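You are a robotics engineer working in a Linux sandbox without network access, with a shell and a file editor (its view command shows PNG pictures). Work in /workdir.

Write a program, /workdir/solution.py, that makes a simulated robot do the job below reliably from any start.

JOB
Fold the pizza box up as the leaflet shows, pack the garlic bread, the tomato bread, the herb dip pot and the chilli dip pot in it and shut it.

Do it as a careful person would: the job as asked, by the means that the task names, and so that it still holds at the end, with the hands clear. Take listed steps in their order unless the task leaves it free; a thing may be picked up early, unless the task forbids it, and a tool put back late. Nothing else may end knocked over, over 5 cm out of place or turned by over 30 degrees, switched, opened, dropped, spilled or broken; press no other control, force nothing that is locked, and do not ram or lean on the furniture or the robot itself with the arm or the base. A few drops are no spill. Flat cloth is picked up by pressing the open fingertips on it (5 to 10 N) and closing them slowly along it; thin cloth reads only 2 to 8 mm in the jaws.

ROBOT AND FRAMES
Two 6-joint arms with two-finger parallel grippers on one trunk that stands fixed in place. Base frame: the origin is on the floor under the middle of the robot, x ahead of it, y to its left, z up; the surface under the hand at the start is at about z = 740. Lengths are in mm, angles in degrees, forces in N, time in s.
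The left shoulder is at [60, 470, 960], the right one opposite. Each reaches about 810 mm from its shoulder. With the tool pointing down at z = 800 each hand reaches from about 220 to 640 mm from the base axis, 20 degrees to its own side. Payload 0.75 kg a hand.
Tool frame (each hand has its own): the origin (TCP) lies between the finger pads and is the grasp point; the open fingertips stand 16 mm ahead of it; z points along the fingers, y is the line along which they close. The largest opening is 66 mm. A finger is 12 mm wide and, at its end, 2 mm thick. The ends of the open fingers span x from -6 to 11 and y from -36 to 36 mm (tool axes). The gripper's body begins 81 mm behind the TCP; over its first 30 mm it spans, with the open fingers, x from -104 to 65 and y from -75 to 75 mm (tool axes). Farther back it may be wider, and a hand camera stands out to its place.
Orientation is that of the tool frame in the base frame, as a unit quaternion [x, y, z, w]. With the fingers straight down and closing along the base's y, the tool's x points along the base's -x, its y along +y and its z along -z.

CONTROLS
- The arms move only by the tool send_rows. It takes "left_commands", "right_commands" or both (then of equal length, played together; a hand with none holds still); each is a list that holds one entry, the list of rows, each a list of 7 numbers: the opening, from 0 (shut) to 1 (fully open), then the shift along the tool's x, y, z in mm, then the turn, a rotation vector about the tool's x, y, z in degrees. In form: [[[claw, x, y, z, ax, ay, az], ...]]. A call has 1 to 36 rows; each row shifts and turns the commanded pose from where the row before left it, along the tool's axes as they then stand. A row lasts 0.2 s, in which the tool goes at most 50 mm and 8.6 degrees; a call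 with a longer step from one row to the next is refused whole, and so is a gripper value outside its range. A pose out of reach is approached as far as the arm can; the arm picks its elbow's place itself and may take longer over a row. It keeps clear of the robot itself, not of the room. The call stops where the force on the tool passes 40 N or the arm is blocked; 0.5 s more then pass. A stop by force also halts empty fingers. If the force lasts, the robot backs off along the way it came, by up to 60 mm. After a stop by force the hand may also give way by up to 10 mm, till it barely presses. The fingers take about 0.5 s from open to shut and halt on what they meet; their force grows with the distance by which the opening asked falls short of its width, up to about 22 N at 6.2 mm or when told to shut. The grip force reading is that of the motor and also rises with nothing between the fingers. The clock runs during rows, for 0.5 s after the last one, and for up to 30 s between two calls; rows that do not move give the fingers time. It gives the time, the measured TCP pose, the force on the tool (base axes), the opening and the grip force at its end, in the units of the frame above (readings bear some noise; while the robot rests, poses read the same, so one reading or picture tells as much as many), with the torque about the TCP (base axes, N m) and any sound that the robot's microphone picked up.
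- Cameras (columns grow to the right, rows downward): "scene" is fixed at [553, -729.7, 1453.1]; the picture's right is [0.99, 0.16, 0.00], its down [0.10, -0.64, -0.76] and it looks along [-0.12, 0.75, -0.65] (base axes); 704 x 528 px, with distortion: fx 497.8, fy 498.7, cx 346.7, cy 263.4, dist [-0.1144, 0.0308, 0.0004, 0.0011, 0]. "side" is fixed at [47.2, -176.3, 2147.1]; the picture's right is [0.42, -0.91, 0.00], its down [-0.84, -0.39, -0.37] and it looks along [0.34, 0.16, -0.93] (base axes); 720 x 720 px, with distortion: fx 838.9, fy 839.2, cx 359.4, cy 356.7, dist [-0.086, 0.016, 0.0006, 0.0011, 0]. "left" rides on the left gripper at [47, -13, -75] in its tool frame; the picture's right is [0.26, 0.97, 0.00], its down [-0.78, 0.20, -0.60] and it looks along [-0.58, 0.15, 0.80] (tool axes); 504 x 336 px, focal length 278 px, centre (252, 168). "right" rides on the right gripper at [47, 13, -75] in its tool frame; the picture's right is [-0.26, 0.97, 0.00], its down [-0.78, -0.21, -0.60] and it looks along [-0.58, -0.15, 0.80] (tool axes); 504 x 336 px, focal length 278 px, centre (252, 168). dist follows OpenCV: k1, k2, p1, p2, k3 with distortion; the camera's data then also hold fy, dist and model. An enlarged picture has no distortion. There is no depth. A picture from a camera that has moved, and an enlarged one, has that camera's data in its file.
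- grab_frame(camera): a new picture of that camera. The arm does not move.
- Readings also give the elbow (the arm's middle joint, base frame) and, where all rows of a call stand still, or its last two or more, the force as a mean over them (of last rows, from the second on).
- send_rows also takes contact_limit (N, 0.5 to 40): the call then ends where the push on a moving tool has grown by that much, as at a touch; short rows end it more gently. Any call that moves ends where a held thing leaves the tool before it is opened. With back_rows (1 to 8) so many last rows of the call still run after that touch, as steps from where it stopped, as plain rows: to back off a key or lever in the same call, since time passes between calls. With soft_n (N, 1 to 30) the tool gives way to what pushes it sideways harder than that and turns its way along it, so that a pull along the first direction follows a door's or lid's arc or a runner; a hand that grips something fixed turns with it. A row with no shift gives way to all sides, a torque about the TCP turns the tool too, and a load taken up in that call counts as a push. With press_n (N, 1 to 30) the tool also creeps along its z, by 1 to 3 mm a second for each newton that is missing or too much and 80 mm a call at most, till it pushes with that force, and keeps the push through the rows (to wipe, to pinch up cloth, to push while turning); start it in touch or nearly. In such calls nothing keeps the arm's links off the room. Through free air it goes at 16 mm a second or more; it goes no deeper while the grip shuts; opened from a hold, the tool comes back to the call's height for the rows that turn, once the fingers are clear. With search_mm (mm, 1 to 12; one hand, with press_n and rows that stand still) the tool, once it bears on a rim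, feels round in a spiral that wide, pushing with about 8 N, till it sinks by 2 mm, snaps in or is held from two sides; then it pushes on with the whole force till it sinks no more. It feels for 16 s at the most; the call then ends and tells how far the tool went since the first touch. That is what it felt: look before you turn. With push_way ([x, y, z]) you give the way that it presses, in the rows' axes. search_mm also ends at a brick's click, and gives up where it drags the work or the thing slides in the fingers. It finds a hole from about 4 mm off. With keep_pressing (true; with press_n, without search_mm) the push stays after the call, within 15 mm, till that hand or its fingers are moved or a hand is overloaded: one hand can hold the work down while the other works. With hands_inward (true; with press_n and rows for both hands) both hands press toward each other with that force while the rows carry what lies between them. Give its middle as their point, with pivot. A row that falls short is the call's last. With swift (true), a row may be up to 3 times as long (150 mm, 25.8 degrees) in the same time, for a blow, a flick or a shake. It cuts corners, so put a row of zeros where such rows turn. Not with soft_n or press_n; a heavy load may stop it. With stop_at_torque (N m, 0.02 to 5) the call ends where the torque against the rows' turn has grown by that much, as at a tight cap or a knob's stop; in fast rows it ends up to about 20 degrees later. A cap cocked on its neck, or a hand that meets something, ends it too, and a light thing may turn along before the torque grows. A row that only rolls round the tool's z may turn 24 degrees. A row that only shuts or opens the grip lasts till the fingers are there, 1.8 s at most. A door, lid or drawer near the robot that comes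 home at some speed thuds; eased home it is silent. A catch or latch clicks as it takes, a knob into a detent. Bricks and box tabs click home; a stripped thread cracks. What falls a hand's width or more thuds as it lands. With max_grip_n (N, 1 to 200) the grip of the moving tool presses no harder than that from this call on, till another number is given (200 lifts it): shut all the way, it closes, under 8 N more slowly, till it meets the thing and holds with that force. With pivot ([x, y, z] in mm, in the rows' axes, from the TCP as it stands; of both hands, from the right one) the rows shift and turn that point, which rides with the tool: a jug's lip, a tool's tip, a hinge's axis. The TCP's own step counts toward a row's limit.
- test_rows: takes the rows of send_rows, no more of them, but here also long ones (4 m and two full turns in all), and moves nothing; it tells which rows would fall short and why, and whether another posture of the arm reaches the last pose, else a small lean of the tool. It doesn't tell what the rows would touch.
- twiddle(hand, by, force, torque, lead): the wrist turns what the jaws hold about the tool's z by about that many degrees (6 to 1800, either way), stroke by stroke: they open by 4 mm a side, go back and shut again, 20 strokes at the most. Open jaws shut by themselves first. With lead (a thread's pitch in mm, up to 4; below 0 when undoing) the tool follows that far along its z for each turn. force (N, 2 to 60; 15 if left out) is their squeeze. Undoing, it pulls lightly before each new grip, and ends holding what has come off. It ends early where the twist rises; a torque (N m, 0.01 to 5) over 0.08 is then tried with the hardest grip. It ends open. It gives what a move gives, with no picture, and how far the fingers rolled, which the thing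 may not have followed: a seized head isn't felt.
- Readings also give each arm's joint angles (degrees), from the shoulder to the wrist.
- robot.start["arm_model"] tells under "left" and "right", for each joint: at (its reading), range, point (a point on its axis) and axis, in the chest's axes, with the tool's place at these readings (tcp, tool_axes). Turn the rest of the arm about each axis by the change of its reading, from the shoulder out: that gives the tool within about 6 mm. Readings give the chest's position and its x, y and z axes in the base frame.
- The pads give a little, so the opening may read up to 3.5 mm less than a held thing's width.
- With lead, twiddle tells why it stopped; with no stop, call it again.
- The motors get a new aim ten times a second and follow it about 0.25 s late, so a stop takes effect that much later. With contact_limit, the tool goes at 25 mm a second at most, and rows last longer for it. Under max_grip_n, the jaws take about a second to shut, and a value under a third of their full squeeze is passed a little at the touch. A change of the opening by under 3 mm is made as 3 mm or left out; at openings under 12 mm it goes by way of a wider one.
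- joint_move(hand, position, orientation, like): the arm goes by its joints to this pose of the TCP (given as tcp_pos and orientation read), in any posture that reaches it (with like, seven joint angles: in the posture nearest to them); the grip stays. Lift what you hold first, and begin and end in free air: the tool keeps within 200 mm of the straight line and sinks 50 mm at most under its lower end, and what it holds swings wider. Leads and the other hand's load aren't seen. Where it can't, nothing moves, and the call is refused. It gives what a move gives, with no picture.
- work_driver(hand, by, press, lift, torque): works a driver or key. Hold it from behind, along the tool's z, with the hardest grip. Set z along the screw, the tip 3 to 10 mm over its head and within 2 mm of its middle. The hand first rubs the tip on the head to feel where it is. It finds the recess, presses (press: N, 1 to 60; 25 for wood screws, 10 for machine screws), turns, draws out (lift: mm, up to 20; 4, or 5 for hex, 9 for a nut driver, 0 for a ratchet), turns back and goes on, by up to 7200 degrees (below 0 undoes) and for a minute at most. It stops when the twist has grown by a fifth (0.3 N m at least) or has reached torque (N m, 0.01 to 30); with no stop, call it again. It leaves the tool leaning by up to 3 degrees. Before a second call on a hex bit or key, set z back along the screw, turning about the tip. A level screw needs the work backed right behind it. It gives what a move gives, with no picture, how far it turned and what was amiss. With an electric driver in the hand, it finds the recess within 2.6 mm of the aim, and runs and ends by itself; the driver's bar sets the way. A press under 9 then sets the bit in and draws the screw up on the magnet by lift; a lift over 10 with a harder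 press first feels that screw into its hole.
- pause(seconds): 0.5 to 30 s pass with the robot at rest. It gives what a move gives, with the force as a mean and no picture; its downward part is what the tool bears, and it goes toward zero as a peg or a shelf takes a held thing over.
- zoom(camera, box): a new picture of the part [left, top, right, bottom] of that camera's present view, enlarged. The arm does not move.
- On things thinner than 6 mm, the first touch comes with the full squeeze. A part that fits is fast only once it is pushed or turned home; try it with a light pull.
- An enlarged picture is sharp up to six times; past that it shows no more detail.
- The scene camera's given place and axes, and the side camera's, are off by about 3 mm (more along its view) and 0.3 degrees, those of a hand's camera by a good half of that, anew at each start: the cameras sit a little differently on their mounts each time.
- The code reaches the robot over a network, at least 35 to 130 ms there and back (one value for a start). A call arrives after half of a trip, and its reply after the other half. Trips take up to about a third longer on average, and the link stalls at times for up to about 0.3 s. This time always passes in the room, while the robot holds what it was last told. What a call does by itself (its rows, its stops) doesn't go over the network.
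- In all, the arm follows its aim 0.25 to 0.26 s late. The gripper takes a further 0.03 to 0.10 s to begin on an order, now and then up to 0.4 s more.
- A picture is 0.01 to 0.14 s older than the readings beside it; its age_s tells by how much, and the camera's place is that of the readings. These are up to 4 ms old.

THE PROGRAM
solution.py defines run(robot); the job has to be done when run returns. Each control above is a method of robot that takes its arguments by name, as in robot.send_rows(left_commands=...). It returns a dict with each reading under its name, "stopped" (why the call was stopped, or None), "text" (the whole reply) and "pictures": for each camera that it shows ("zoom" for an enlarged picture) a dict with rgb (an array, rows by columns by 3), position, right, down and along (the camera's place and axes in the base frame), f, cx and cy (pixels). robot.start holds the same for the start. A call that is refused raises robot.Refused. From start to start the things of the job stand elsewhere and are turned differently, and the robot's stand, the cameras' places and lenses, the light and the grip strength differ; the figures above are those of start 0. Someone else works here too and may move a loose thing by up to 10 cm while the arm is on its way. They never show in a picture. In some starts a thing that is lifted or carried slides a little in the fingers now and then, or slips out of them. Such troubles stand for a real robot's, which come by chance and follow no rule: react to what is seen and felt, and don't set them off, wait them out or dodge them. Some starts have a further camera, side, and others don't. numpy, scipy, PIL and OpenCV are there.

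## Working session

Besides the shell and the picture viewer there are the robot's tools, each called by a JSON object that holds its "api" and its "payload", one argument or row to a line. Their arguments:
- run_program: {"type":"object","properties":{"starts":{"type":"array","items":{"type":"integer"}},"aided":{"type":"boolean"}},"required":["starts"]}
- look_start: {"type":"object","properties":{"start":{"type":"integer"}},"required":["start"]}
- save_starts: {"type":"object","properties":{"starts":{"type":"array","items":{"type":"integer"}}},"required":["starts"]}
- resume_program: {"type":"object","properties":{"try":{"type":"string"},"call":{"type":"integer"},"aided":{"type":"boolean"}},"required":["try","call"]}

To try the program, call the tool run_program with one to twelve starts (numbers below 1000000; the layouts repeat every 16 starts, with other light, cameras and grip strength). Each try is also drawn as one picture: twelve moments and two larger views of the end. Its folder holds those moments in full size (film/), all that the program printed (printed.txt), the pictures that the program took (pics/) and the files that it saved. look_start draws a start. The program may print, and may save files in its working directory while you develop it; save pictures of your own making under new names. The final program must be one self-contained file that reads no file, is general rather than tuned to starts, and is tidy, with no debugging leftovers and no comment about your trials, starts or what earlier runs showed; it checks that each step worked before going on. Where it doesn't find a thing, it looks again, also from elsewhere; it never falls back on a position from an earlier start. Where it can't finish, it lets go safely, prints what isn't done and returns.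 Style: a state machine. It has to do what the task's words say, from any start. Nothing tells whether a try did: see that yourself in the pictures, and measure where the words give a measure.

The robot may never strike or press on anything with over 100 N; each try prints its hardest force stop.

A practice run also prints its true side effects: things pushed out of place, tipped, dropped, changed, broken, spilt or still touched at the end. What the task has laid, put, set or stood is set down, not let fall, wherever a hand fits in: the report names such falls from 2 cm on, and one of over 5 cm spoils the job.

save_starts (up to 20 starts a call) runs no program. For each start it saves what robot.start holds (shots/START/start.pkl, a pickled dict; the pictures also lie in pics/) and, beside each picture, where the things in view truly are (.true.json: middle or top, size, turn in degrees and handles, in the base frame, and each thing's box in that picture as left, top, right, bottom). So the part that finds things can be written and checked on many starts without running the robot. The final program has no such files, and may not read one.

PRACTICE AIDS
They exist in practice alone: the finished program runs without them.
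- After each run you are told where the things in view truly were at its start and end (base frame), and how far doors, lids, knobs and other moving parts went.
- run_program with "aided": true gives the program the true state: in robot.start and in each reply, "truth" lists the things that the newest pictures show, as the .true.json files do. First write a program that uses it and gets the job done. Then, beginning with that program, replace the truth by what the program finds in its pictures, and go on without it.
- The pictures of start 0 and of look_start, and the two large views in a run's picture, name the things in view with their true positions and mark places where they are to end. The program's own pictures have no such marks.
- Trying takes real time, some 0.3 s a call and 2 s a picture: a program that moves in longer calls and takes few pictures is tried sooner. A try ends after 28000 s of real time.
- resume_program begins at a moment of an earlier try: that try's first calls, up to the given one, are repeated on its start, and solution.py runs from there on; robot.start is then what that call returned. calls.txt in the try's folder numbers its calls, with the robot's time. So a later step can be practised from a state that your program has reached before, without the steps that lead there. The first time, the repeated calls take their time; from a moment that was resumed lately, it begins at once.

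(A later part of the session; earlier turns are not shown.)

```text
start 249: the program ran to its end; ended at 1804 s after 814 calls; force stops 0; side effects: none; picture: runs/143_start249/film.png
truly, at the start (base frame, mm): pizza box middle [387.0, 186.0, 741.0], turned 175.0 degrees; garlic bread middle [364.0, 472.0, 750.0], turned -104.0 degrees; pizza box inside top [387.0, 184.0, 743.0], turned 175.0 degrees; tomato bread middle [571.0, 475.0, 750.0], turned -109.0 degrees; herb dip pot middle [329.0, -294.0, 751.0], turned -54.0 degrees; chilli dip pot middle [624.0, -279.0, 751.0], turned -91.0 degrees; pizza box right lid wing middle [260.0, -43.0, 741.0], turned to 0.0 degrees (shut 90.0, open 0.0); pizza box lid middle [365.0, -49.0, 741.0], turned to 0.0 degrees (shut 90.0, open 0.0); pizza box right side middle [272.0, 197.0, 741.0], turned to 0.0 degrees (shut 90.0, open 0.0); pizza box front wall middle [398.0, 306.0, 741.0], turned to -0.0 degrees (shut 90.0, open 0.0); pizza box right front ear middle [283.0, 318.0, 741.0], turned to -0.0 degrees (shut 90.0, open 0.0); pizza box right back ear middle [261.0, 77.0, 741.0], turned to 0.0 degrees (shut 90.0, open 0.0); pizza box lid flap middle [355.0, -160.0, 741.0], turned to 0.0 degrees (shut 90.0, open 0.0); pizza box wall top middle [401.0, 333.0, 741.0], turned to -0.0 degrees (shut 90.0, open 0.0); pizza box back wall middle [376.0, 66.0, 741.0], turned to -0.0 degrees (shut 90.0, open 0.0); pizza box inner wall middle [403.0, 360.0, 741.0], turned to 0.0 degrees (shut 90.0, open 0.0)
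truly, at the end (base frame, mm): pizza box middle [429.0, 169.0, 741.0], turned -179.0 degrees; garlic bread middle [464.0, 197.0, 753.0], turned -178.0 degrees; pizza box inside top [429.0, 167.0, 743.0], turned -179.0 degrees; tomato bread middle [394.0, 201.0, 753.0], turned -178.0 degrees; herb dip pot middle [465.0, 121.0, 754.0], turned 97.0 degrees; chilli dip pot middle [393.0, 121.0, 754.0], turned -58.0 degrees; pump barrel middle [355.0, -492.0, 794.0], turned -90.0 degrees; pump barrel middle [355.0, -382.0, 794.0], turned -90.0 degrees; pump plunger middle [355.0, -438.0, 811.0], turned -90.0 degrees; pump plunger middle [355.0, -548.0, 811.0], turned -90.0 degrees; pizza box wall top middle [426.0, 262.0, 790.0], turned to 87.3 degrees (shut 90.0, open 0.0); pizza box right front ear middle [364.0, 260.0, 766.0], turned to 89.6 degrees (shut 90.0, open 0.0); pizza box front wall middle [426.0, 265.0, 766.0], turned to 89.4 degrees (shut 90.0, open 0.0); pizza box inner wall middle [427.0, 258.0, 766.0], turned to 91.8 degrees (shut 90.0, open 0.0); pizza box lid flap middle [427.0, 254.0, 766.0], turned to 85.9 degrees (shut 90.0, open 0.0); sauce jar middle [520.0, -545.0, 780.0], turned -93.0 degrees
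truly, parts that move: pizza box right lid wing turns from 90 (shut) to 0 (open) degrees: 0 at the start, 0 to 170.1 on the way, 89.4 at the end; pizza box lid turns from 90 (shut) to 0 (open) degrees: 0 at the start, -12.1 to 93.8 on the way, 93.8 at the end; pizza box right side turns from 90 (shut) to 0 (open) degrees: 0 at the start, 0 to 149.5 on the way, 89.5 at the end; pizza box front wall turns from 90 (shut) to 0 (open) degrees: -0 at the start, -0.1 to 90.5 on the way, 89.4 at the end; pizza box right front ear turns from 90 (shut) to 0 (open) degrees: -0 at the start, -39.7 to 152.3 on the way, 89.6 at the end; pizza box right back ear turns from 90 (shut) to 0 (open) degrees: 0 at the start, -39.7 to 151.1 on the way, 89.4 at the end; pizza box lid flap turns from 90 (shut) to 0 (open) degrees: 0 at the start, -21.9 to 125.6 on the way, 85.9 at the end; pizza box wall top turns from 90 (shut) to 0 (open) degrees: -0 at the start, -0.1 to 97.4 on the way, 87.3 at the end
The box is folded, packed and shut.

start 250: the program ran to its end; ended at 1662 s after 756 calls; force stops 0; side effects: none; picture: runs/143_start250/film.png
truly, at the start (base frame, mm): pizza box middle [397.0, 153.0, 741.0], turned -175.0 degrees; garlic bread middle [433.0, 509.0, 750.0], turned -121.0 degrees; pizza box inside top [397.0, 152.0, 743.0], turned -175.0 degrees; tomato bread middle [650.0, 405.0, 750.0], turned -75.0 degrees; herb dip pot middle [345.0, -288.0, 751.0], turned -86.0 degrees; chilli dip pot middle [631.0, -300.0, 751.0], turned -127.0 degrees; pizza box inner wall middle [381.0, 328.0, 741.0], turned to 0.0 degrees (shut 90.0, open 0.0); pizza box wall top middle [384.0, 301.0, 741.0], turned to -0.0 degrees (shut 90.0, open 0.0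); pizza box front wall middle [386.0, 274.0, 741.0], turned to -0.0 degrees (shut 90.0, open 0.0); pizza box left front ear middle [501.0, 286.0, 741.0], turned to -0.0 degrees (shut 90.0, open 0.0); pizza box right front ear middle [271.0, 265.0, 741.0], turned to -0.0 degrees (shut 90.0, open 0.0); pizza box right lid wing middle [313.0, -95.0, 741.0], turned to 0.0 degrees (shut 90.0, open 0.0); pizza box right back ear middle [293.0, 23.0, 741.0], turned to 0.0 degrees (shut 90.0, open 0.0); pizza box left side middle [512.0, 164.0, 741.0], turned to 0.0 degrees (shut 90.0, open 0.0); pizza box lid middle [418.0, -82.0, 741.0], turned to 0.0 degrees (shut 90.0, open 0.0); pizza box back wall middle [408.0, 33.0, 741.0], turned to -0.0 degrees (shut 90.0, open 0.0)
truly, at the end (base frame, mm): pizza box middle [433.0, 167.0, 741.0], turned -178.0 degrees; garlic bread middle [465.0, 192.0, 753.0], turned 3.0 degrees; pizza box inside top [433.0, 165.0, 743.0], turned -178.0 degrees; tomato bread middle [396.0, 195.0, 753.0], turned 2.0 degrees; herb dip pot middle [471.0, 117.0, 754.0], turned 6.0 degrees; chilli dip pot middle [402.0, 110.0, 754.0], turned -34.0 degrees; pump barrel middle [355.0, -492.0, 794.0], turned -90.0 degrees; pump plunger middle [355.0, -438.0, 811.0], turned -90.0 degrees; pump barrel middle [355.0, -382.0, 794.0], turned -90.0 degrees; pump plunger middle [355.0, -548.0, 811.0], turned -90.0 degrees; pizza box wall top middle [430.0, 260.0, 790.0], turned to 82.6 degrees (shut 90.0, open 0.0); pizza box right front ear middle [368.0, 258.0, 766.0], turned to 89.6 degrees (shut 90.0, open 0.0); pizza box front wall middle [430.0, 264.0, 766.0], turned to 89.4 degrees (shut 90.0, open 0.0); pizza box inner wall middle [430.0, 257.0,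 767.0], turned to 96.5 degrees (shut 90.0, open 0.0); pizza box lid flap middle [430.0, 252.0, 767.0], turned to 86.3 degrees (shut 90.0, open 0.0); sauce jar middle [520.0, -545.0, 780.0], turned -93.0 degrees
truly, parts that move: pizza box inner wall turns from 90 (shut) to 0 (open) degrees: 0 at the start, -5.1 to 108.8 on the way, 96.5 at the end; pizza box wall top turns from 90 (shut) to 0 (open) degrees: -0 at the start, -0.1 to 97.3 on the way, 82.6 at the end; pizza box front wall turns from 90 (shut) to 0 (open) degrees: -0 at the start, -0.1 to 90.5 on the way, 89.4 at the end; pizza box left front ear turns from 90 (shut) to 0 (open) degrees: -0 at the start, -30.6 to 153.1 on the way, 89.6 at the end; pizza box right front ear turns from 90 (shut) to 0 (open) degrees: -0 at the start, -28.1 to 154.6 on the way, 89.6 at the end; pizza box right lid wing turns from 90 (shut) to 0 (open) degrees: 0 at the start, 0 to 166.9 on the way, 94.1 at the end; pizza box right back ear turns from 90 (shut) to 0 (open) degrees: 0 at the start, -28.1 to 154.8 on the way, 89.8 at the end; pizza box left side turns from 90 (shut) to 0 (open) degrees: 0 at the start, 0 to 147.4 on the way, 89.5 at the end
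The box is folded, packed and shut.

start 251: the program ran to its end; ended at 1842 s after 869 calls; force stops 2, the hardest at 40 N; side effects: none; picture: runs/143_start251/film.png
truly, at the start (base frame, mm): pizza box middle [455.0, 139.0, 741.0], turned 177.0 degrees; garlic bread middle [490.0, 423.0, 750.0], turned -106.0 degrees; pizza box inside top [455.0, 138.0, 743.0], turned 177.0 degrees; tomato bread middle [626.0, 489.0, 750.0], turned -109.0 degrees; herb dip pot middle [522.0, -303.0, 751.0], turned -86.0 degrees; chilli dip pot middle [690.0, -156.0, 751.0], turned -111.0 degrees; pizza box right lid wing middle [336.0, -94.0, 741.0], turned to 0.0 degrees (shut 90.0, open 0.0); pizza box right back ear middle [333.0, 26.0, 741.0], turned to 0.0 degrees (shut 90.0, open 0.0); pizza box lid middle [442.0, -97.0, 741.0], turned to 0.0 degrees (shut 90.0, open 0.0); pizza box right front ear middle [346.0, 268.0, 741.0], turned to -0.0 degrees (shut 90.0, open 0.0); pizza box back wall middle [448.0, 19.0, 741.0], turned to -0.0 degrees (shut 90.0, open 0.0); pizza box right side middle [339.0, 146.0, 741.0], turned to 0.0 degrees (shut 90.0, open 0.0); pizza box lid flap middle [436.0, -207.0, 741.0], turned to 0.0 degrees (shut 90.0, open 0.0); pizza box front wall middle [461.0, 260.0, 741.0], turned to -0.0 degrees (shut 90.0, open 0.0); pizza box wall top middle [463.0, 287.0, 741.0], turned to -0.0 degrees (shut 90.0, open 0.0); pizza box inner wall middle [464.0, 314.0, 741.0], turned to 0.0 degrees (shut 90.0, open 0.0)
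truly, at the end (base frame, mm): pizza box middle [426.0, 195.0, 741.0], turned -179.0 degrees; garlic bread middle [459.0, 223.0, 753.0], turned -179.0 degrees; pizza box inside top [426.0, 193.0, 743.0], turned -179.0 degrees; tomato bread middle [386.0, 231.0, 753.0], turned 2.0 degrees; herb dip pot middle [464.0, 142.0, 754.0], turned -116.0 degrees; chilli dip pot middle [397.0, 142.0, 754.0], turned -51.0 degrees; pump barrel middle [455.0, -492.0, 794.0], turned -90.0 degrees; pump plunger middle [455.0, -438.0, 811.0], turned -90.0 degrees; pump barrel middle [455.0, -383.0, 794.0], turned -90.0 degrees; pump plunger middle [455.0, -548.0, 811.0], turned -90.0 degrees; pizza box wall top middle [424.0, 288.0, 790.0], turned to 82.3 degrees (shut 90.0, open 0.0); pizza box right front ear middle [362.0, 287.0, 766.0], turned to 89.6 degrees (shut 90.0, open 0.0); pizza box front wall middle [424.0, 292.0, 766.0], turned to 89.5 degrees (shut 90.0, open 0.0); pizza box inner wall middle [424.0, 285.0, 767.0], turned to 96.8 degrees (shut 90.0, open 0.0); pizza box lid flap middle [424.0, 280.0, 766.0], turned to 85.9 degrees (shut 90.0, open 0.0); pizza box left front ear middle [487.0, 289.0, 766.0], turned to 89.6 degrees (shut 90.0, open 0.0)
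truly, parts that move: pizza box right lid wing turns from 90 (shut) to 0 (open) degrees: 0 at the start, 0 to 170.3 on the way, 88.2 at the end; pizza box right back ear turns from 90 (shut) to 0 (open) degrees: 0 at the start, -43.3 to 151 on the way, 89.4 at the end; pizza box lid turns from 90 (shut) to 0 (open) degrees: 0 at the start, -13.8 to 93.8 on the way, 93.8 at the end; pizza box right front ear turns from 90 (shut) to 0 (open) degrees: -0 at the start, -43.4 to 150.7 on the way, 89.6 at the end; pizza box back wall turns from 90 (shut) to 0 (open) degrees: -0 at the start, -0.9 to 90.6 on the way, 87.5 at the end; pizza box right side turns from 90 (shut) to 0 (open) degrees: 0 at the start, 0 to 150.4 on the way, 89.5 at the end; pizza box lid flap turns from 90 (shut) to 0 (open) degrees: 0 at the start, -25.8 to 125.5 on the way, 85.9 at the end; pizza box front wall turns from 90 (shut) to 0 (open) degrees: -0 at the start, -0.2 to 90.5 on the way, 89.5 at the end
While raising back wall and lid: stopped in row 6 (left hand): the force on the tool passed its limit at 40 N (the readings are from after the stop); the commanded pose is now the measured one
While raising back wall and lid: stopped in row 1 (left hand): the force on the tool passed its limit at 40 N (the readings are from after the stop); the commanded pose is now the measured one
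The box is folded, packed and shut.

start 252: the program ran to its end; ended at 1743 s after 792 calls; force stops 0; side effects: none; picture: runs/143_start252/film.png
truly, at the start (base frame, mm): pizza box middle [445.0, 136.0, 741.0], turned -179.0 degrees; garlic bread middle [468.0, 416.0, 750.0], turned -82.0 degrees; pizza box inside top [445.0, 135.0, 743.0], turned -179.0 degrees; tomato bread middle [679.0, 422.0, 750.0], turned -118.0 degrees; herb dip pot middle [532.0, -312.0, 751.0], turned -111.0 degrees; chilli dip pot middle [697.0, -290.0, 751.0], turned -123.0 degrees; pizza box right side middle [329.0, 134.0, 741.0], turned to 0.0 degrees (shut 90.0, open 0.0); pizza box right front ear middle [327.0, 256.0, 741.0], turned to -0.0 degrees (shut 90.0, open 0.0); pizza box right lid wing middle [345.0, -105.0, 741.0], turned to 0.0 degrees (shut 90.0, open 0.0); pizza box right back ear middle [332.0, 14.0, 741.0], turned to 0.0 degrees (shut 90.0, open 0.0); pizza box front wall middle [442.0, 257.0, 741.0], turned to -0.0 degrees (shut 90.0, open 0.0); pizza box wall top middle [441.0, 285.0, 741.0], turned to -0.0 degrees (shut 90.0, open 0.0); pizza box inner wall middle [441.0, 312.0, 741.0], turned to 0.0 degrees (shut 90.0, open 0.0); pizza box lid middle [451.0, -100.0, 741.0], turned to 0.0 degrees (shut 90.0, open 0.0); pizza box back wall middle [448.0, 16.0, 741.0], turned to -0.0 degrees (shut 90.0, open 0.0); pizza box lid flap middle [453.0, -211.0, 741.0], turned to 0.0 degrees (shut 90.0, open 0.0)
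truly, at the end (base frame, mm): pizza box middle [412.0, 58.0, 741.0], turned -180.0 degrees; garlic bread middle [445.0, 84.0, 753.0], turned -179.0 degrees; pizza box inside top [412.0, 56.0, 743.0], turned -180.0 degrees; tomato bread middle [378.0, 84.0, 753.0], turned -178.0 degrees; herb dip pot middle [444.0, 8.0, 754.0], turned -172.0 degrees; chilli dip pot middle [772.0, -225.0, 751.0], turned -119.0 degrees; pump barrel middle [455.0, -382.0, 794.0], turned -90.0 degrees; pump barrel middle [455.0, -492.0, 794.0], turned -90.0 degrees; pump plunger middle [455.0, -438.0, 811.0], turned -90.0 degrees; pizza box lid flap middle [412.0, -255.0, 839.0], turned to 74.2 degrees (shut 90.0, open 0.0); pump plunger middle [455.0, -548.0, 811.0], turned -90.0 degrees; pizza box right lid wing middle [325.0, -167.0, 808.0], turned to 90.3 degrees (shut 90.0, open 0.0); pizza box lid middle [412.0, -170.0, 789.0], turned to -1.6 degrees (shut 90.0, open 0.0); pizza box left lid wing middle [495.0, -167.0, 807.0], turned to 102.6 degrees (shut 90.0, open 0.0); pizza box wall top middle [412.0, 151.0, 790.0], turned to 84.2 degrees (shut 90.0, open 0.0); pizza box right front ear middle [349.0, 151.0, 766.0], turned to 89.6 degrees (shut 90.0, open 0.0)
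truly, parts that move: pizza box right side turns from 90 (shut) to 0 (open) degrees: 0 at the start, 0 to 148.6 on the way, 89 at the end; pizza box right front ear turns from 90 (shut) to 0 (open) degrees: -0 at the start, -36 to 152.5 on the way, 89.6 at the end; pizza box right lid wing turns from 90 (shut) to 0 (open) degrees: 0 at the start, 0 to 166.6 on the way, 90.3 at the end; pizza box right back ear turns from 90 (shut) to 0 (open) degrees: 0 at the start, -35.9 to 153.5 on the way, 89.6 at the end; pizza box front wall turns from 90 (shut) to 0 (open) degrees: -0 at the start, -0.3 to 90.5 on the way, 89.4 at the end; pizza box wall top turns from 90 (shut) to 0 (open) degrees: -0 at the start, -0.1 to 97.3 on the way, 84.2 at the end; pizza box inner wall turns from 90 (shut) to 0 (open) degrees: 0 at the start, -3 to 109.1 on the way, 94.9 at the end; pizza box lid turns from 90 (shut) to 0 (open) degrees: 0 at the start, -12.5 to 12.2 on the way, -1.6 at the end
While packing: there is no place for the box that suits the next move
While packing: there is no place for the box that suits the next move
While packing: there is no place for the box that suits the next move
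While packing: there is no place for the box that suits the next move
While packing: there is no place for the box that suits the next move
While packing: there is no place for the box that suits the next move
While packing: there is no place for the box that suits the next move
While packing: there is no place for the box that suits the next move
While packing: there is no place for the box that suits the next move
While packing: there is no place for the box that suits the next move
Not done: packing, bringing the lid over, shutting the lid, the last check

start 253: the program ran to its end; ended at 1658 s after 762 calls; force stops 0; side effects: none; picture: runs/143_start253/film.png
truly, at the start (base frame, mm): pizza box middle [445.0, 60.0, 741.0], turned 147.0 degrees; garlic bread middle [399.0, 368.0, 750.0], turned -75.0 degrees; pizza box inside top [444.0, 59.0, 743.0], turned 147.0 degrees; tomato bread middle [520.0, 385.0, 750.0], turned -117.0 degrees; herb dip pot middle [445.0, -292.0, 751.0], turned -77.0 degrees; chilli dip pot middle [638.0, -287.0, 751.0], turned -108.0 degrees; pizza box right front ear middle [415.0, 226.0, 741.0], turned to -0.0 degrees (shut 90.0, open 0.0); pizza box lid middle [316.0, -138.0, 741.0], turned to 0.0 degrees (shut 90.0, open 0.0); pizza box back wall middle [379.0, -41.0, 741.0], turned to -0.0 degrees (shut 90.0, open 0.0); pizza box right side middle [348.0, 123.0, 741.0], turned to 0.0 degrees (shut 90.0, open 0.0); pizza box right lid wing middle [226.0, -83.0, 741.0], turned to 0.0 degrees (shut 90.0, open 0.0); pizza box right back ear middle [283.0, 22.0, 741.0], turned to 0.0 degrees (shut 90.0, open 0.0); pizza box left lid wing middle [403.0, -198.0, 741.0], turned to 0.0 degrees (shut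 90.0, open 0.0); pizza box front wall middle [511.0, 161.0, 741.0], turned to -0.0 degrees (shut 90.0, open 0.0); pizza box left back ear middle [476.0, -104.0, 741.0], turned to 0.0 degrees (shut 90.0, open 0.0); pizza box wall top middle [526.0, 184.0, 741.0], turned to -0.0 degrees (shut 90.0, open 0.0)
truly, at the end (base frame, mm): pizza box middle [426.0, 173.0, 741.0], turned -179.0 degrees; garlic bread middle [457.0, 203.0, 753.0], turned 0.0 degrees; pizza box inside top [426.0, 171.0, 743.0], turned -179.0 degrees; tomato bread middle [390.0, 191.0, 753.0], turned -179.0 degrees; herb dip pot middle [461.0, 116.0, 754.0], turned -136.0 degrees; chilli dip pot middle [392.0, 118.0, 754.0], turned -16.0 degrees; pump barrel middle [355.0, -492.0, 794.0], turned -90.0 degrees; pump barrel middle [355.0, -382.0, 794.0], turned -90.0 degrees; pump plunger middle [355.0, -438.0, 811.0], turned -90.0 degrees; pump plunger middle [355.0, -548.0, 811.0], turned -90.0 degrees; pizza box wall top middle [425.0, 267.0, 790.0], turned to 83.6 degrees (shut 90.0, open 0.0); pizza box right front ear middle [363.0, 266.0, 766.0], turned to 89.6 degrees (shut 90.0, open 0.0); pizza box front wall middle [425.0, 270.0, 766.0], turned to 89.4 degrees (shut 90.0, open 0.0); pizza box inner wall middle [425.0, 263.0, 767.0], turned to 95.5 degrees (shut 90.0, open 0.0); pizza box lid flap middle [425.0, 259.0, 763.0], turned to 86.7 degrees (shut 90.0, open 0.0); sauce jar middle [520.0, -545.0, 780.0], turned -93.0 degrees
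truly, parts that move: pizza box right front ear turns from 90 (shut) to 0 (open) degrees: -0 at the start, -44.9 to 152 on the way, 89.6 at the end; pizza box lid turns from 90 (shut) to 0 (open) degrees: 0 at the start, -17.7 to 93.3 on the way, 93.3 at the end; pizza box back wall turns from 90 (shut) to 0 (open) degrees: -0 at the start, -1.3 to 90.6 on the way, 88.7 at the end; pizza box right side turns from 90 (shut) to 0 (open) degrees: 0 at the start, 0 to 150.9 on the way, 89.5 at the end; pizza box right lid wing turns from 90 (shut) to 0 (open) degrees: 0 at the start, 0 to 168 on the way, 89.1 at the end; pizza box right back ear turns from 90 (shut) to 0 (open) degrees: 0 at the start, -44.9 to 153.1 on the way, 89.5 at the end; pizza box left lid wing turns from 90 (shut) to 0 (open) degrees: 0 at the start, 0 to 172 on the way, 102.1 at the end; pizza box front wall turns from 90 (shut) to 0 (open) degrees: -0 at the start, -0.1 to 90.5 on the way, 89.4 at the end
The box is folded, packed and shut.

start 254: the program ran to its end; ended at 1612 s after 739 calls; force stops 0; side effects: none; picture: runs/143_start254/film.png
truly, at the start (base frame, mm): pizza box middle [455.0, 100.0, 741.0], turned 163.0 degrees; garlic bread middle [469.0, 411.0, 750.0], turned -103.0 degrees; pizza box inside top [454.0, 99.0, 743.0], turned 163.0 degrees; tomato bread middle [616.0, 493.0, 750.0], turned -100.0 degrees; herb dip pot middle [501.0, -279.0, 751.0], turned -78.0 degrees; chilli dip pot middle [679.0, -256.0, 751.0], turned -104.0 degrees; pizza box lid middle [386.0, -126.0, 741.0], turned to 0.0 degrees (shut 90.0, open 0.0); pizza box right lid wing middle [283.0, -98.0, 741.0], turned to 0.0 degrees (shut 90.0, open 0.0); pizza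 box back wall middle [419.0, -15.0, 741.0], turned to -0.0 degrees (shut 90.0, open 0.0); pizza box right front ear middle [380.0, 251.0, 741.0], turned to -0.0 degrees (shut 90.0, open 0.0); pizza box right back ear middle [309.0, 19.0, 741.0], turned to 0.0 degrees (shut 90.0, open 0.0); pizza box front wall middle [490.0, 216.0, 741.0], turned to -0.0 degrees (shut 90.0, open 0.0); pizza box wall top middle [498.0, 242.0, 741.0], turned to -0.0 degrees (shut 90.0, open 0.0); pizza box inner wall middle [506.0, 268.0, 741.0], turned to 0.0 degrees (shut 90.0, open 0.0); pizza box right side middle [344.0, 134.0, 741.0], turned to 0.0 degrees (shut 90.0, open 0.0); pizza box lid flap middle [353.0, -232.0, 741.0], turned to 0.0 degrees (shut 90.0, open 0.0)
truly, at the end (base frame, mm): pizza box middle [379.0, 191.0, 741.0], turned -179.0 degrees; pizza box inside top [380.0, 190.0, 743.0], turned -179.0 degrees; tomato bread middle [343.0, 215.0, 753.0], turned -178.0 degrees; herb dip pot middle [414.0, 138.0, 754.0], turned -167.0 degrees; chilli dip pot middle [346.0, 136.0, 754.0], turned -43.0 degrees; pump barrel middle [405.0, -382.0, 794.0], turned -90.0 degrees; pump plunger middle [405.0, -438.0, 811.0], turned -90.0 degrees; pump barrel middle [405.0, -492.0, 794.0], turned -90.0 degrees; pump plunger middle [405.0, -548.0, 811.0], turned -90.0 degrees; pizza box wall top middle [378.0, 285.0, 790.0], turned to 84.5 degrees (shut 90.0, open 0.0); pizza box right front ear middle [316.0, 284.0, 766.0], turned to 89.6 degrees (shut 90.0, open 0.0); pizza box front wall middle [378.0, 288.0, 766.0], turned to 89.4 degrees (shut 90.0, open 0.0); pizza box inner wall middle [378.0, 281.0, 767.0], turned to 94.7 degrees (shut 90.0, open 0.0); pizza box lid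 flap middle [378.0, 277.0, 767.0], turned to 86.2 degrees (shut 90.0, open 0.0); pizza box left front ear middle [441.0, 286.0, 766.0], turned to 89.6 degrees (shut 90.0, open 0.0); pizza box lid middle [380.0, 184.0, 788.0], turned to 93.5 degrees (shut 90.0, open 0.0)
truly, parts that move: pizza box lid turns from 90 (shut) to 0 (open) degrees: 0 at the start, -12.4 to 93.5 on the way, 93.5 at the end; pizza box right lid wing turns from 90 (shut) to 0 (open) degrees: 0 at the start, 0 to 168.9 on the way, 93.9 at the end; pizza box back wall turns from 90 (shut) to 0 (open) degrees: -0 at the start, -1.1 to 90.6 on the way, 87.5 at the end; pizza box right front ear turns from 90 (shut) to 0 (open) degrees: -0 at the start, -42.5 to 151.4 on the way, 89.6 at the end; pizza box right back ear turns from 90 (shut) to 0 (open) degrees: 0 at the start, -42.5 to 153.7 on the way, 89.5 at the end; pizza box front wall turns from 90 (shut) to 0 (open) degrees: -0 at the start, -0.2 to 90.5 on the way, 89.4 at the end; pizza box wall top turns from 90 (shut) to 0 (open) degrees: -0 at the start, -0.1 to 97.5 on the way, 84.5 at the end; pizza box inner wall turns from 90 (shut) to 0 (open) degrees: 0 at the start, -4.5 to 107.2 on the way, 94.7 at the end
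The box is folded, packed and shut.

start 255: the program ran to its end; ended at 1729 s after 776 calls; force stops 0; side effects: none; picture: runs/143_start255/film.png
truly, at the start (base frame, mm): pizza box middle [447.0, 134.0, 741.0], turned -176.0 degrees; garlic bread middle [465.0, 433.0, 750.0], turned -69.0 degrees; pizza box inside top [448.0, 132.0, 743.0], turned -176.0 degrees; tomato bread middle [642.0, 459.0, 750.0], turned -116.0 degrees; herb dip pot middle [453.0, -312.0, 751.0], turned -82.0 degrees; chilli dip pot middle [661.0, -163.0, 751.0], turned -134.0 degrees; pizza box right back ear middle [340.0, 6.0, 741.0], turned to 0.0 degrees (shut 90.0, open 0.0); pizza box right lid wing middle [357.0, -112.0, 741.0], turned to 0.0 degrees (shut 90.0, open 0.0); pizza box inner wall middle [436.0, 308.0, 741.0], turned to 0.0 degrees (shut 90.0, open 0.0); pizza box wall top middle [438.0, 281.0, 741.0], turned to -0.0 degrees (shut 90.0, open 0.0); pizza box front wall middle [440.0, 254.0, 741.0], turned to -0.0 degrees (shut 90.0, open 0.0); pizza box back wall middle [455.0, 13.0, 741.0], turned to -0.0 degrees (shut 90.0, open 0.0); pizza box lid middle [463.0, -102.0, 741.0], turned to 0.0 degrees (shut 90.0, open 0.0); pizza box right front ear middle [324.0, 248.0, 741.0], turned to -0.0 degrees (shut 90.0, open 0.0); pizza box right side middle [332.0, 126.0, 741.0], turned to 0.0 degrees (shut 90.0, open 0.0); pizza box left front ear middle [555.0, 263.0, 741.0], turned to -0.0 degrees (shut 90.0, open 0.0)
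truly, at the end (base frame, mm): pizza box middle [428.0, 172.0, 741.0], turned -178.0 degrees; garlic bread middle [460.0, 197.0, 753.0], turned -171.0 degrees; pizza box inside top [428.0, 170.0, 743.0], turned -178.0 degrees; tomato bread middle [390.0, 200.0, 753.0], turned -178.0 degrees; herb dip pot middle [464.0, 119.0, 754.0], turned 130.0 degrees; chilli dip pot middle [396.0, 119.0, 754.0], turned -74.0 degrees; pump barrel middle [355.0, -492.0, 794.0], turned -90.0 degrees; pump plunger middle [355.0, -438.0, 811.0], turned -90.0 degrees; pump barrel middle [355.0, -382.0, 794.0], turned -90.0 degrees; pump plunger middle [355.0, -548.0, 811.0], turned -90.0 degrees; pizza box wall top middle [425.0, 266.0, 790.0], turned to 78.6 degrees (shut 90.0, open 0.0); pizza box right front ear middle [362.0, 263.0, 766.0], turned to 89.6 degrees (shut 90.0, open 0.0); pizza box front wall middle [424.0, 269.0, 766.0], turned to 89.5 degrees (shut 90.0, open 0.0); pizza box inner wall middle [425.0, 262.0, 767.0], turned to 100.4 degrees (shut 90.0, open 0.0); pizza box lid flap middle [425.0, 258.0, 763.0], turned to 87.1 degrees (shut 90.0, open 0.0); sauce jar middle [520.0, -545.0, 780.0], turned -93.0 degrees
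truly, parts that move: pizza box right back ear turns from 90 (shut) to 0 (open) degrees: 0 at the start, -39.1 to 149.6 on the way, 89.5 at the end; pizza box right lid wing turns from 90 (shut) to 0 (open) degrees: 0 at the start, 0 to 172 on the way, 92.9 at the end; pizza box inner wall turns from 90 (shut) to 0 (open) degrees: 0 at the start, -3.8 to 113.9 on the way, 100.4 at the end; pizza box wall top turns from 90 (shut) to 0 (open) degrees: -0 at the start, -0.1 to 91.4 on the way, 78.6 at the end; pizza box front wall turns from 90 (shut) to 0 (open) degrees: -0 at the start, -0.1 to 90.5 on the way, 89.5 at the end; pizza box back wall turns from 90 (shut) to 0 (open) degrees: -0 at the start, -1.4 to 90.7 on the way, 89.1 at the end; pizza box lid turns from 90 (shut) to 0 (open) degrees: 0 at the start, -18.4 to 93 on the way, 93 at the end; pizza box right front ear turns from 90 (shut) to 0 (open) degrees: -0 at the start, -39.2 to 152.9 on the way, 89.6 at the end
While shutting the lid: the wings have not entered the box
The box is folded, packed and shut.

start 256: the program ran to its end; ended at 1595 s after 703 calls; force stops 1, the hardest at 40 N; side effects: none; picture: runs/143_start256/film.png
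truly, at the start (base frame, mm): pizza box middle [421.0, 93.0, 741.0], turned 170.0 degrees; garlic bread middle [545.0, 350.0, 750.0], turned -57.0 degrees; pizza box inside top [421.0, 91.0, 743.0], turned 170.0 degrees; tomato bread middle [670.0, 433.0, 750.0], turned -63.0 degrees; herb dip pot middle [491.0, -306.0, 751.0], turned -114.0 degrees; chilli dip pot middle [623.0, -308.0, 751.0], turned -76.0 degrees; pizza box right front ear middle [328.0, 233.0, 741.0], turned to -0.0 degrees (shut 90.0, open 0.0); pizza box wall top middle [446.0, 239.0, 741.0], turned to -0.0 degrees (shut 90.0, open 0.0); pizza box front wall middle [441.0, 212.0, 741.0], turned to -0.0 degrees (shut 90.0, open 0.0); pizza box inner wall middle [450.0, 265.0, 741.0], turned to 0.0 degrees (shut 90.0, open 0.0); pizza box right back ear middle [287.0, -7.0, 741.0], turned to 0.0 degrees (shut 90.0, open 0.0); pizza box right lid wing middle [277.0, -126.0, 741.0], turned to 0.0 degrees (shut 90.0, open 0.0); pizza box right side middle [307.0, 112.0, 741.0], turned to 0.0 degrees (shut 90.0, open 0.0); pizza box back wall middle [401.0, -26.0, 741.0], turned to -0.0 degrees (shut 90.0, open 0.0); pizza box lid middle [382.0, -140.0, 741.0], turned to 0.0 degrees (shut 90.0, open 0.0); pizza box left front ear middle [555.0, 194.0, 741.0], turned to -0.0 degrees (shut 90.0, open 0.0)
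truly, at the end (base frame, mm): pizza box middle [373.0, 213.0, 741.0], turned -180.0 degrees; garlic bread middle [405.0, 244.0, 753.0], turned 1.0 degrees; pizza box inside top [373.0, 212.0, 743.0], turned -180.0 degrees; tomato bread middle [337.0, 241.0, 753.0], turned 0.0 degrees; herb dip pot middle [408.0, 160.0, 754.0], turned -174.0 degrees; chilli dip pot middle [337.0, 164.0, 754.0], turned -16.0 degrees; pump barrel middle [405.0, -492.0, 794.0], turned -90.0 degrees; pump plunger middle [405.0, -438.0, 811.0], turned -90.0 degrees; pump barrel middle [405.0, -382.0, 794.0], turned -90.0 degrees; pump plunger middle [405.0, -548.0, 811.0], turned -90.0 degrees; pizza box wall top middle [373.0, 307.0, 790.0], turned to 85.9 degrees (shut 90.0, open 0.0); pizza box right front ear middle [310.0, 307.0, 766.0], turned to 89.6 degrees (shut 90.0, open 0.0); pizza box front wall middle [373.0, 310.0, 766.0], turned to 89.4 degrees (shut 90.0, open 0.0); pizza box inner wall middle [373.0, 303.0, 766.0], turned to 93.3 degrees (shut 90.0, open 0.0); pizza box lid flap middle [373.0, 299.0, 763.0], turned to 86.1 degrees (shut 90.0, open 0.0); pizza box left front ear middle [435.0, 307.0, 766.0], turned to 89.6 degrees (shut 90.0, open 0.0)
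truly, parts that move: pizza box right front ear turns from 90 (shut) to 0 (open) degrees: -0 at the start, -44.2 to 152.5 on the way, 89.6 at the end; pizza box wall top turns from 90 (shut) to 0 (open) degrees: -0 at the start, -0.1 to 97.4 on the way, 85.9 at the end; pizza box front wall turns from 90 (shut) to 0 (open) degrees: -0 at the start, -0.2 to 90.5 on the way, 89.4 at the end; pizza box inner wall turns from 90 (shut) to 0 (open) degrees: 0 at the start, -2.1 to 107.2 on the way, 93.3 at the end; pizza box right back ear turns from 90 (shut) to 0 (open) degrees: 0 at the start, -44.1 to 153.8 on the way, 89.5 at the end; pizza box right lid wing turns from 90 (shut) to 0 (open) degrees: 0 at the start, 0 to 172 on the way, 94.3 at the end; pizza box right side turns from 90 (shut) to 0 (open) degrees: 0 at the start, 0 to 150.7 on the way, 89.5 at the end; pizza box back wall turns from 90 (shut) to 0 (open) degrees: -0 at the start, -0.8 to 90.6 on the way, 88.2 at the end
While raising the front wall: stopped in row 1 (right hand): the force on the tool passed its limit at 40 N (the readings are from after the stop); the commanded pose is now the measured one
The box is folded, packed and shut.

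start 257: the program ran to its end; ended at 1653 s after 764 calls; force stops 1, the hardest at 40 N; side effects: none; picture: runs/143_start257/film.png
truly, at the start (base frame, mm): pizza box middle [366.0, 99.0, 741.0], turned 173.0 degrees; garlic bread middle [299.0, 477.0, 750.0], turned -86.0 degrees; pizza box inside top [366.0, 98.0, 743.0], turned 173.0 degrees; tomato bread middle [551.0, 505.0, 750.0], turned -66.0 degrees; herb dip pot middle [448.0, -315.0, 751.0], turned -81.0 degrees; chilli dip pot middle [648.0, -183.0, 751.0], turned -80.0 degrees; pizza box back wall middle [351.0, -20.0, 741.0], turned to -0.0 degrees (shut 90.0, open 0.0); pizza box lid middle [337.0, -135.0, 741.0], turned to 0.0 degrees (shut 90.0, open 0.0); pizza box left back ear middle [466.0, -34.0, 741.0], turned to 0.0 degrees (shut 90.0, open 0.0); pizza box right back ear middle [237.0, -6.0, 741.0], turned to 0.0 degrees (shut 90.0, open 0.0); pizza box inner wall middle [387.0, 273.0, 741.0], turned to 0.0 degrees (shut 90.0, open 0.0); pizza box wall top middle [384.0, 247.0, 741.0], turned to -0.0 degrees (shut 90.0, open 0.0); pizza box left lid wing middle [442.0, -151.0, 741.0], turned to 0.0 degrees (shut 90.0, open 0.0); pizza box right lid wing middle [232.0, -125.0, 741.0], turned to 0.0 degrees (shut 90.0, open 0.0); pizza box front wall middle [380.0, 219.0, 741.0], turned to -0.0 degrees (shut 90.0, open 0.0); pizza box right front ear middle [266.0, 235.0, 741.0], turned to -0.0 degrees (shut 90.0, open 0.0)
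truly, at the end (base frame, mm): pizza box middle [417.0, 136.0, 741.0], turned -178.0 degrees; garlic bread middle [449.0, 161.0, 753.0], turned -177.0 degrees; pizza box inside top [417.0, 134.0, 743.0], turned -178.0 degrees; herb dip pot middle [452.0, 83.0, 754.0], turned 131.0 degrees; chilli dip pot middle [384.0, 86.0, 754.0], turned -19.0 degrees; pump barrel middle [355.0, -492.0, 794.0], turned -90.0 degrees; pump plunger middle [355.0, -438.0, 811.0], turned -90.0 degrees; pump barrel middle [355.0, -382.0, 794.0], turned -90.0 degrees; pump plunger middle [355.0, -548.0, 811.0], turned -90.0 degrees; pizza box wall top middle [414.0, 230.0, 790.0], turned to 85.8 degrees (shut 90.0, open 0.0); pizza box right front ear middle [352.0, 227.0, 766.0], turned to 89.6 degrees (shut 90.0, open 0.0); sauce jar middle [520.0, -545.0, 780.0], turned -93.0 degrees; pizza box front wall middle [414.0, 233.0, 766.0], turned to 89.4 degrees (shut 90.0, open 0.0); pump lid middle [511.0, -416.0, 768.0], turned -86.0 degrees; pizza box inner wall middle [414.0, 226.0, 766.0], turned to 93.3 degrees (shut 90.0, open 0.0); pizza box lid flap middle [414.0, 222.0, 763.0], turned to 87.3 degrees (shut 90.0, open 0.0)
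truly, parts that move: pizza box back wall turns from 90 (shut) to 0 (open) degrees: -0 at the start, -1.2 to 90.6 on the way, 89.3 at the end; pizza box lid turns from 90 (shut) to 0 (open) degrees: 0 at the start, -10.6 to 92.8 on the way, 92.8 at the end; pizza box left back ear turns from 90 (shut) to 0 (open) degrees: 0 at the start, -25.3 to 152.1 on the way, 90.3 at the end; pizza box right back ear turns from 90 (shut) to 0 (open) degrees: 0 at the start, -46.9 to 152.4 on the way, 90.3 at the end; pizza box inner wall turns from 90 (shut) to 0 (open) degrees: 0 at the start, -3 to 105.4 on the way, 93.3 at the end; pizza box wall top turns from 90 (shut) to 0 (open) degrees: -0 at the start, -0.1 to 97.1 on the way, 85.8 at the end; pizza box left lid wing turns from 90 (shut) to 0 (open) degrees: 0 at the start, 0 to 172 on the way, 102.1 at the end; pizza box right lid wing turns from 90 (shut) to 0 (open) degrees: 0 at the start, 0 to 165.7 on the way, 87.8 at the end
While locking the inner wall: stopped in row 2 (right hand): the force on the tool passed its limit at 40 N (the readings are from after the stop); the commanded pose is now the measured one
The box is folded, packed and shut.
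```

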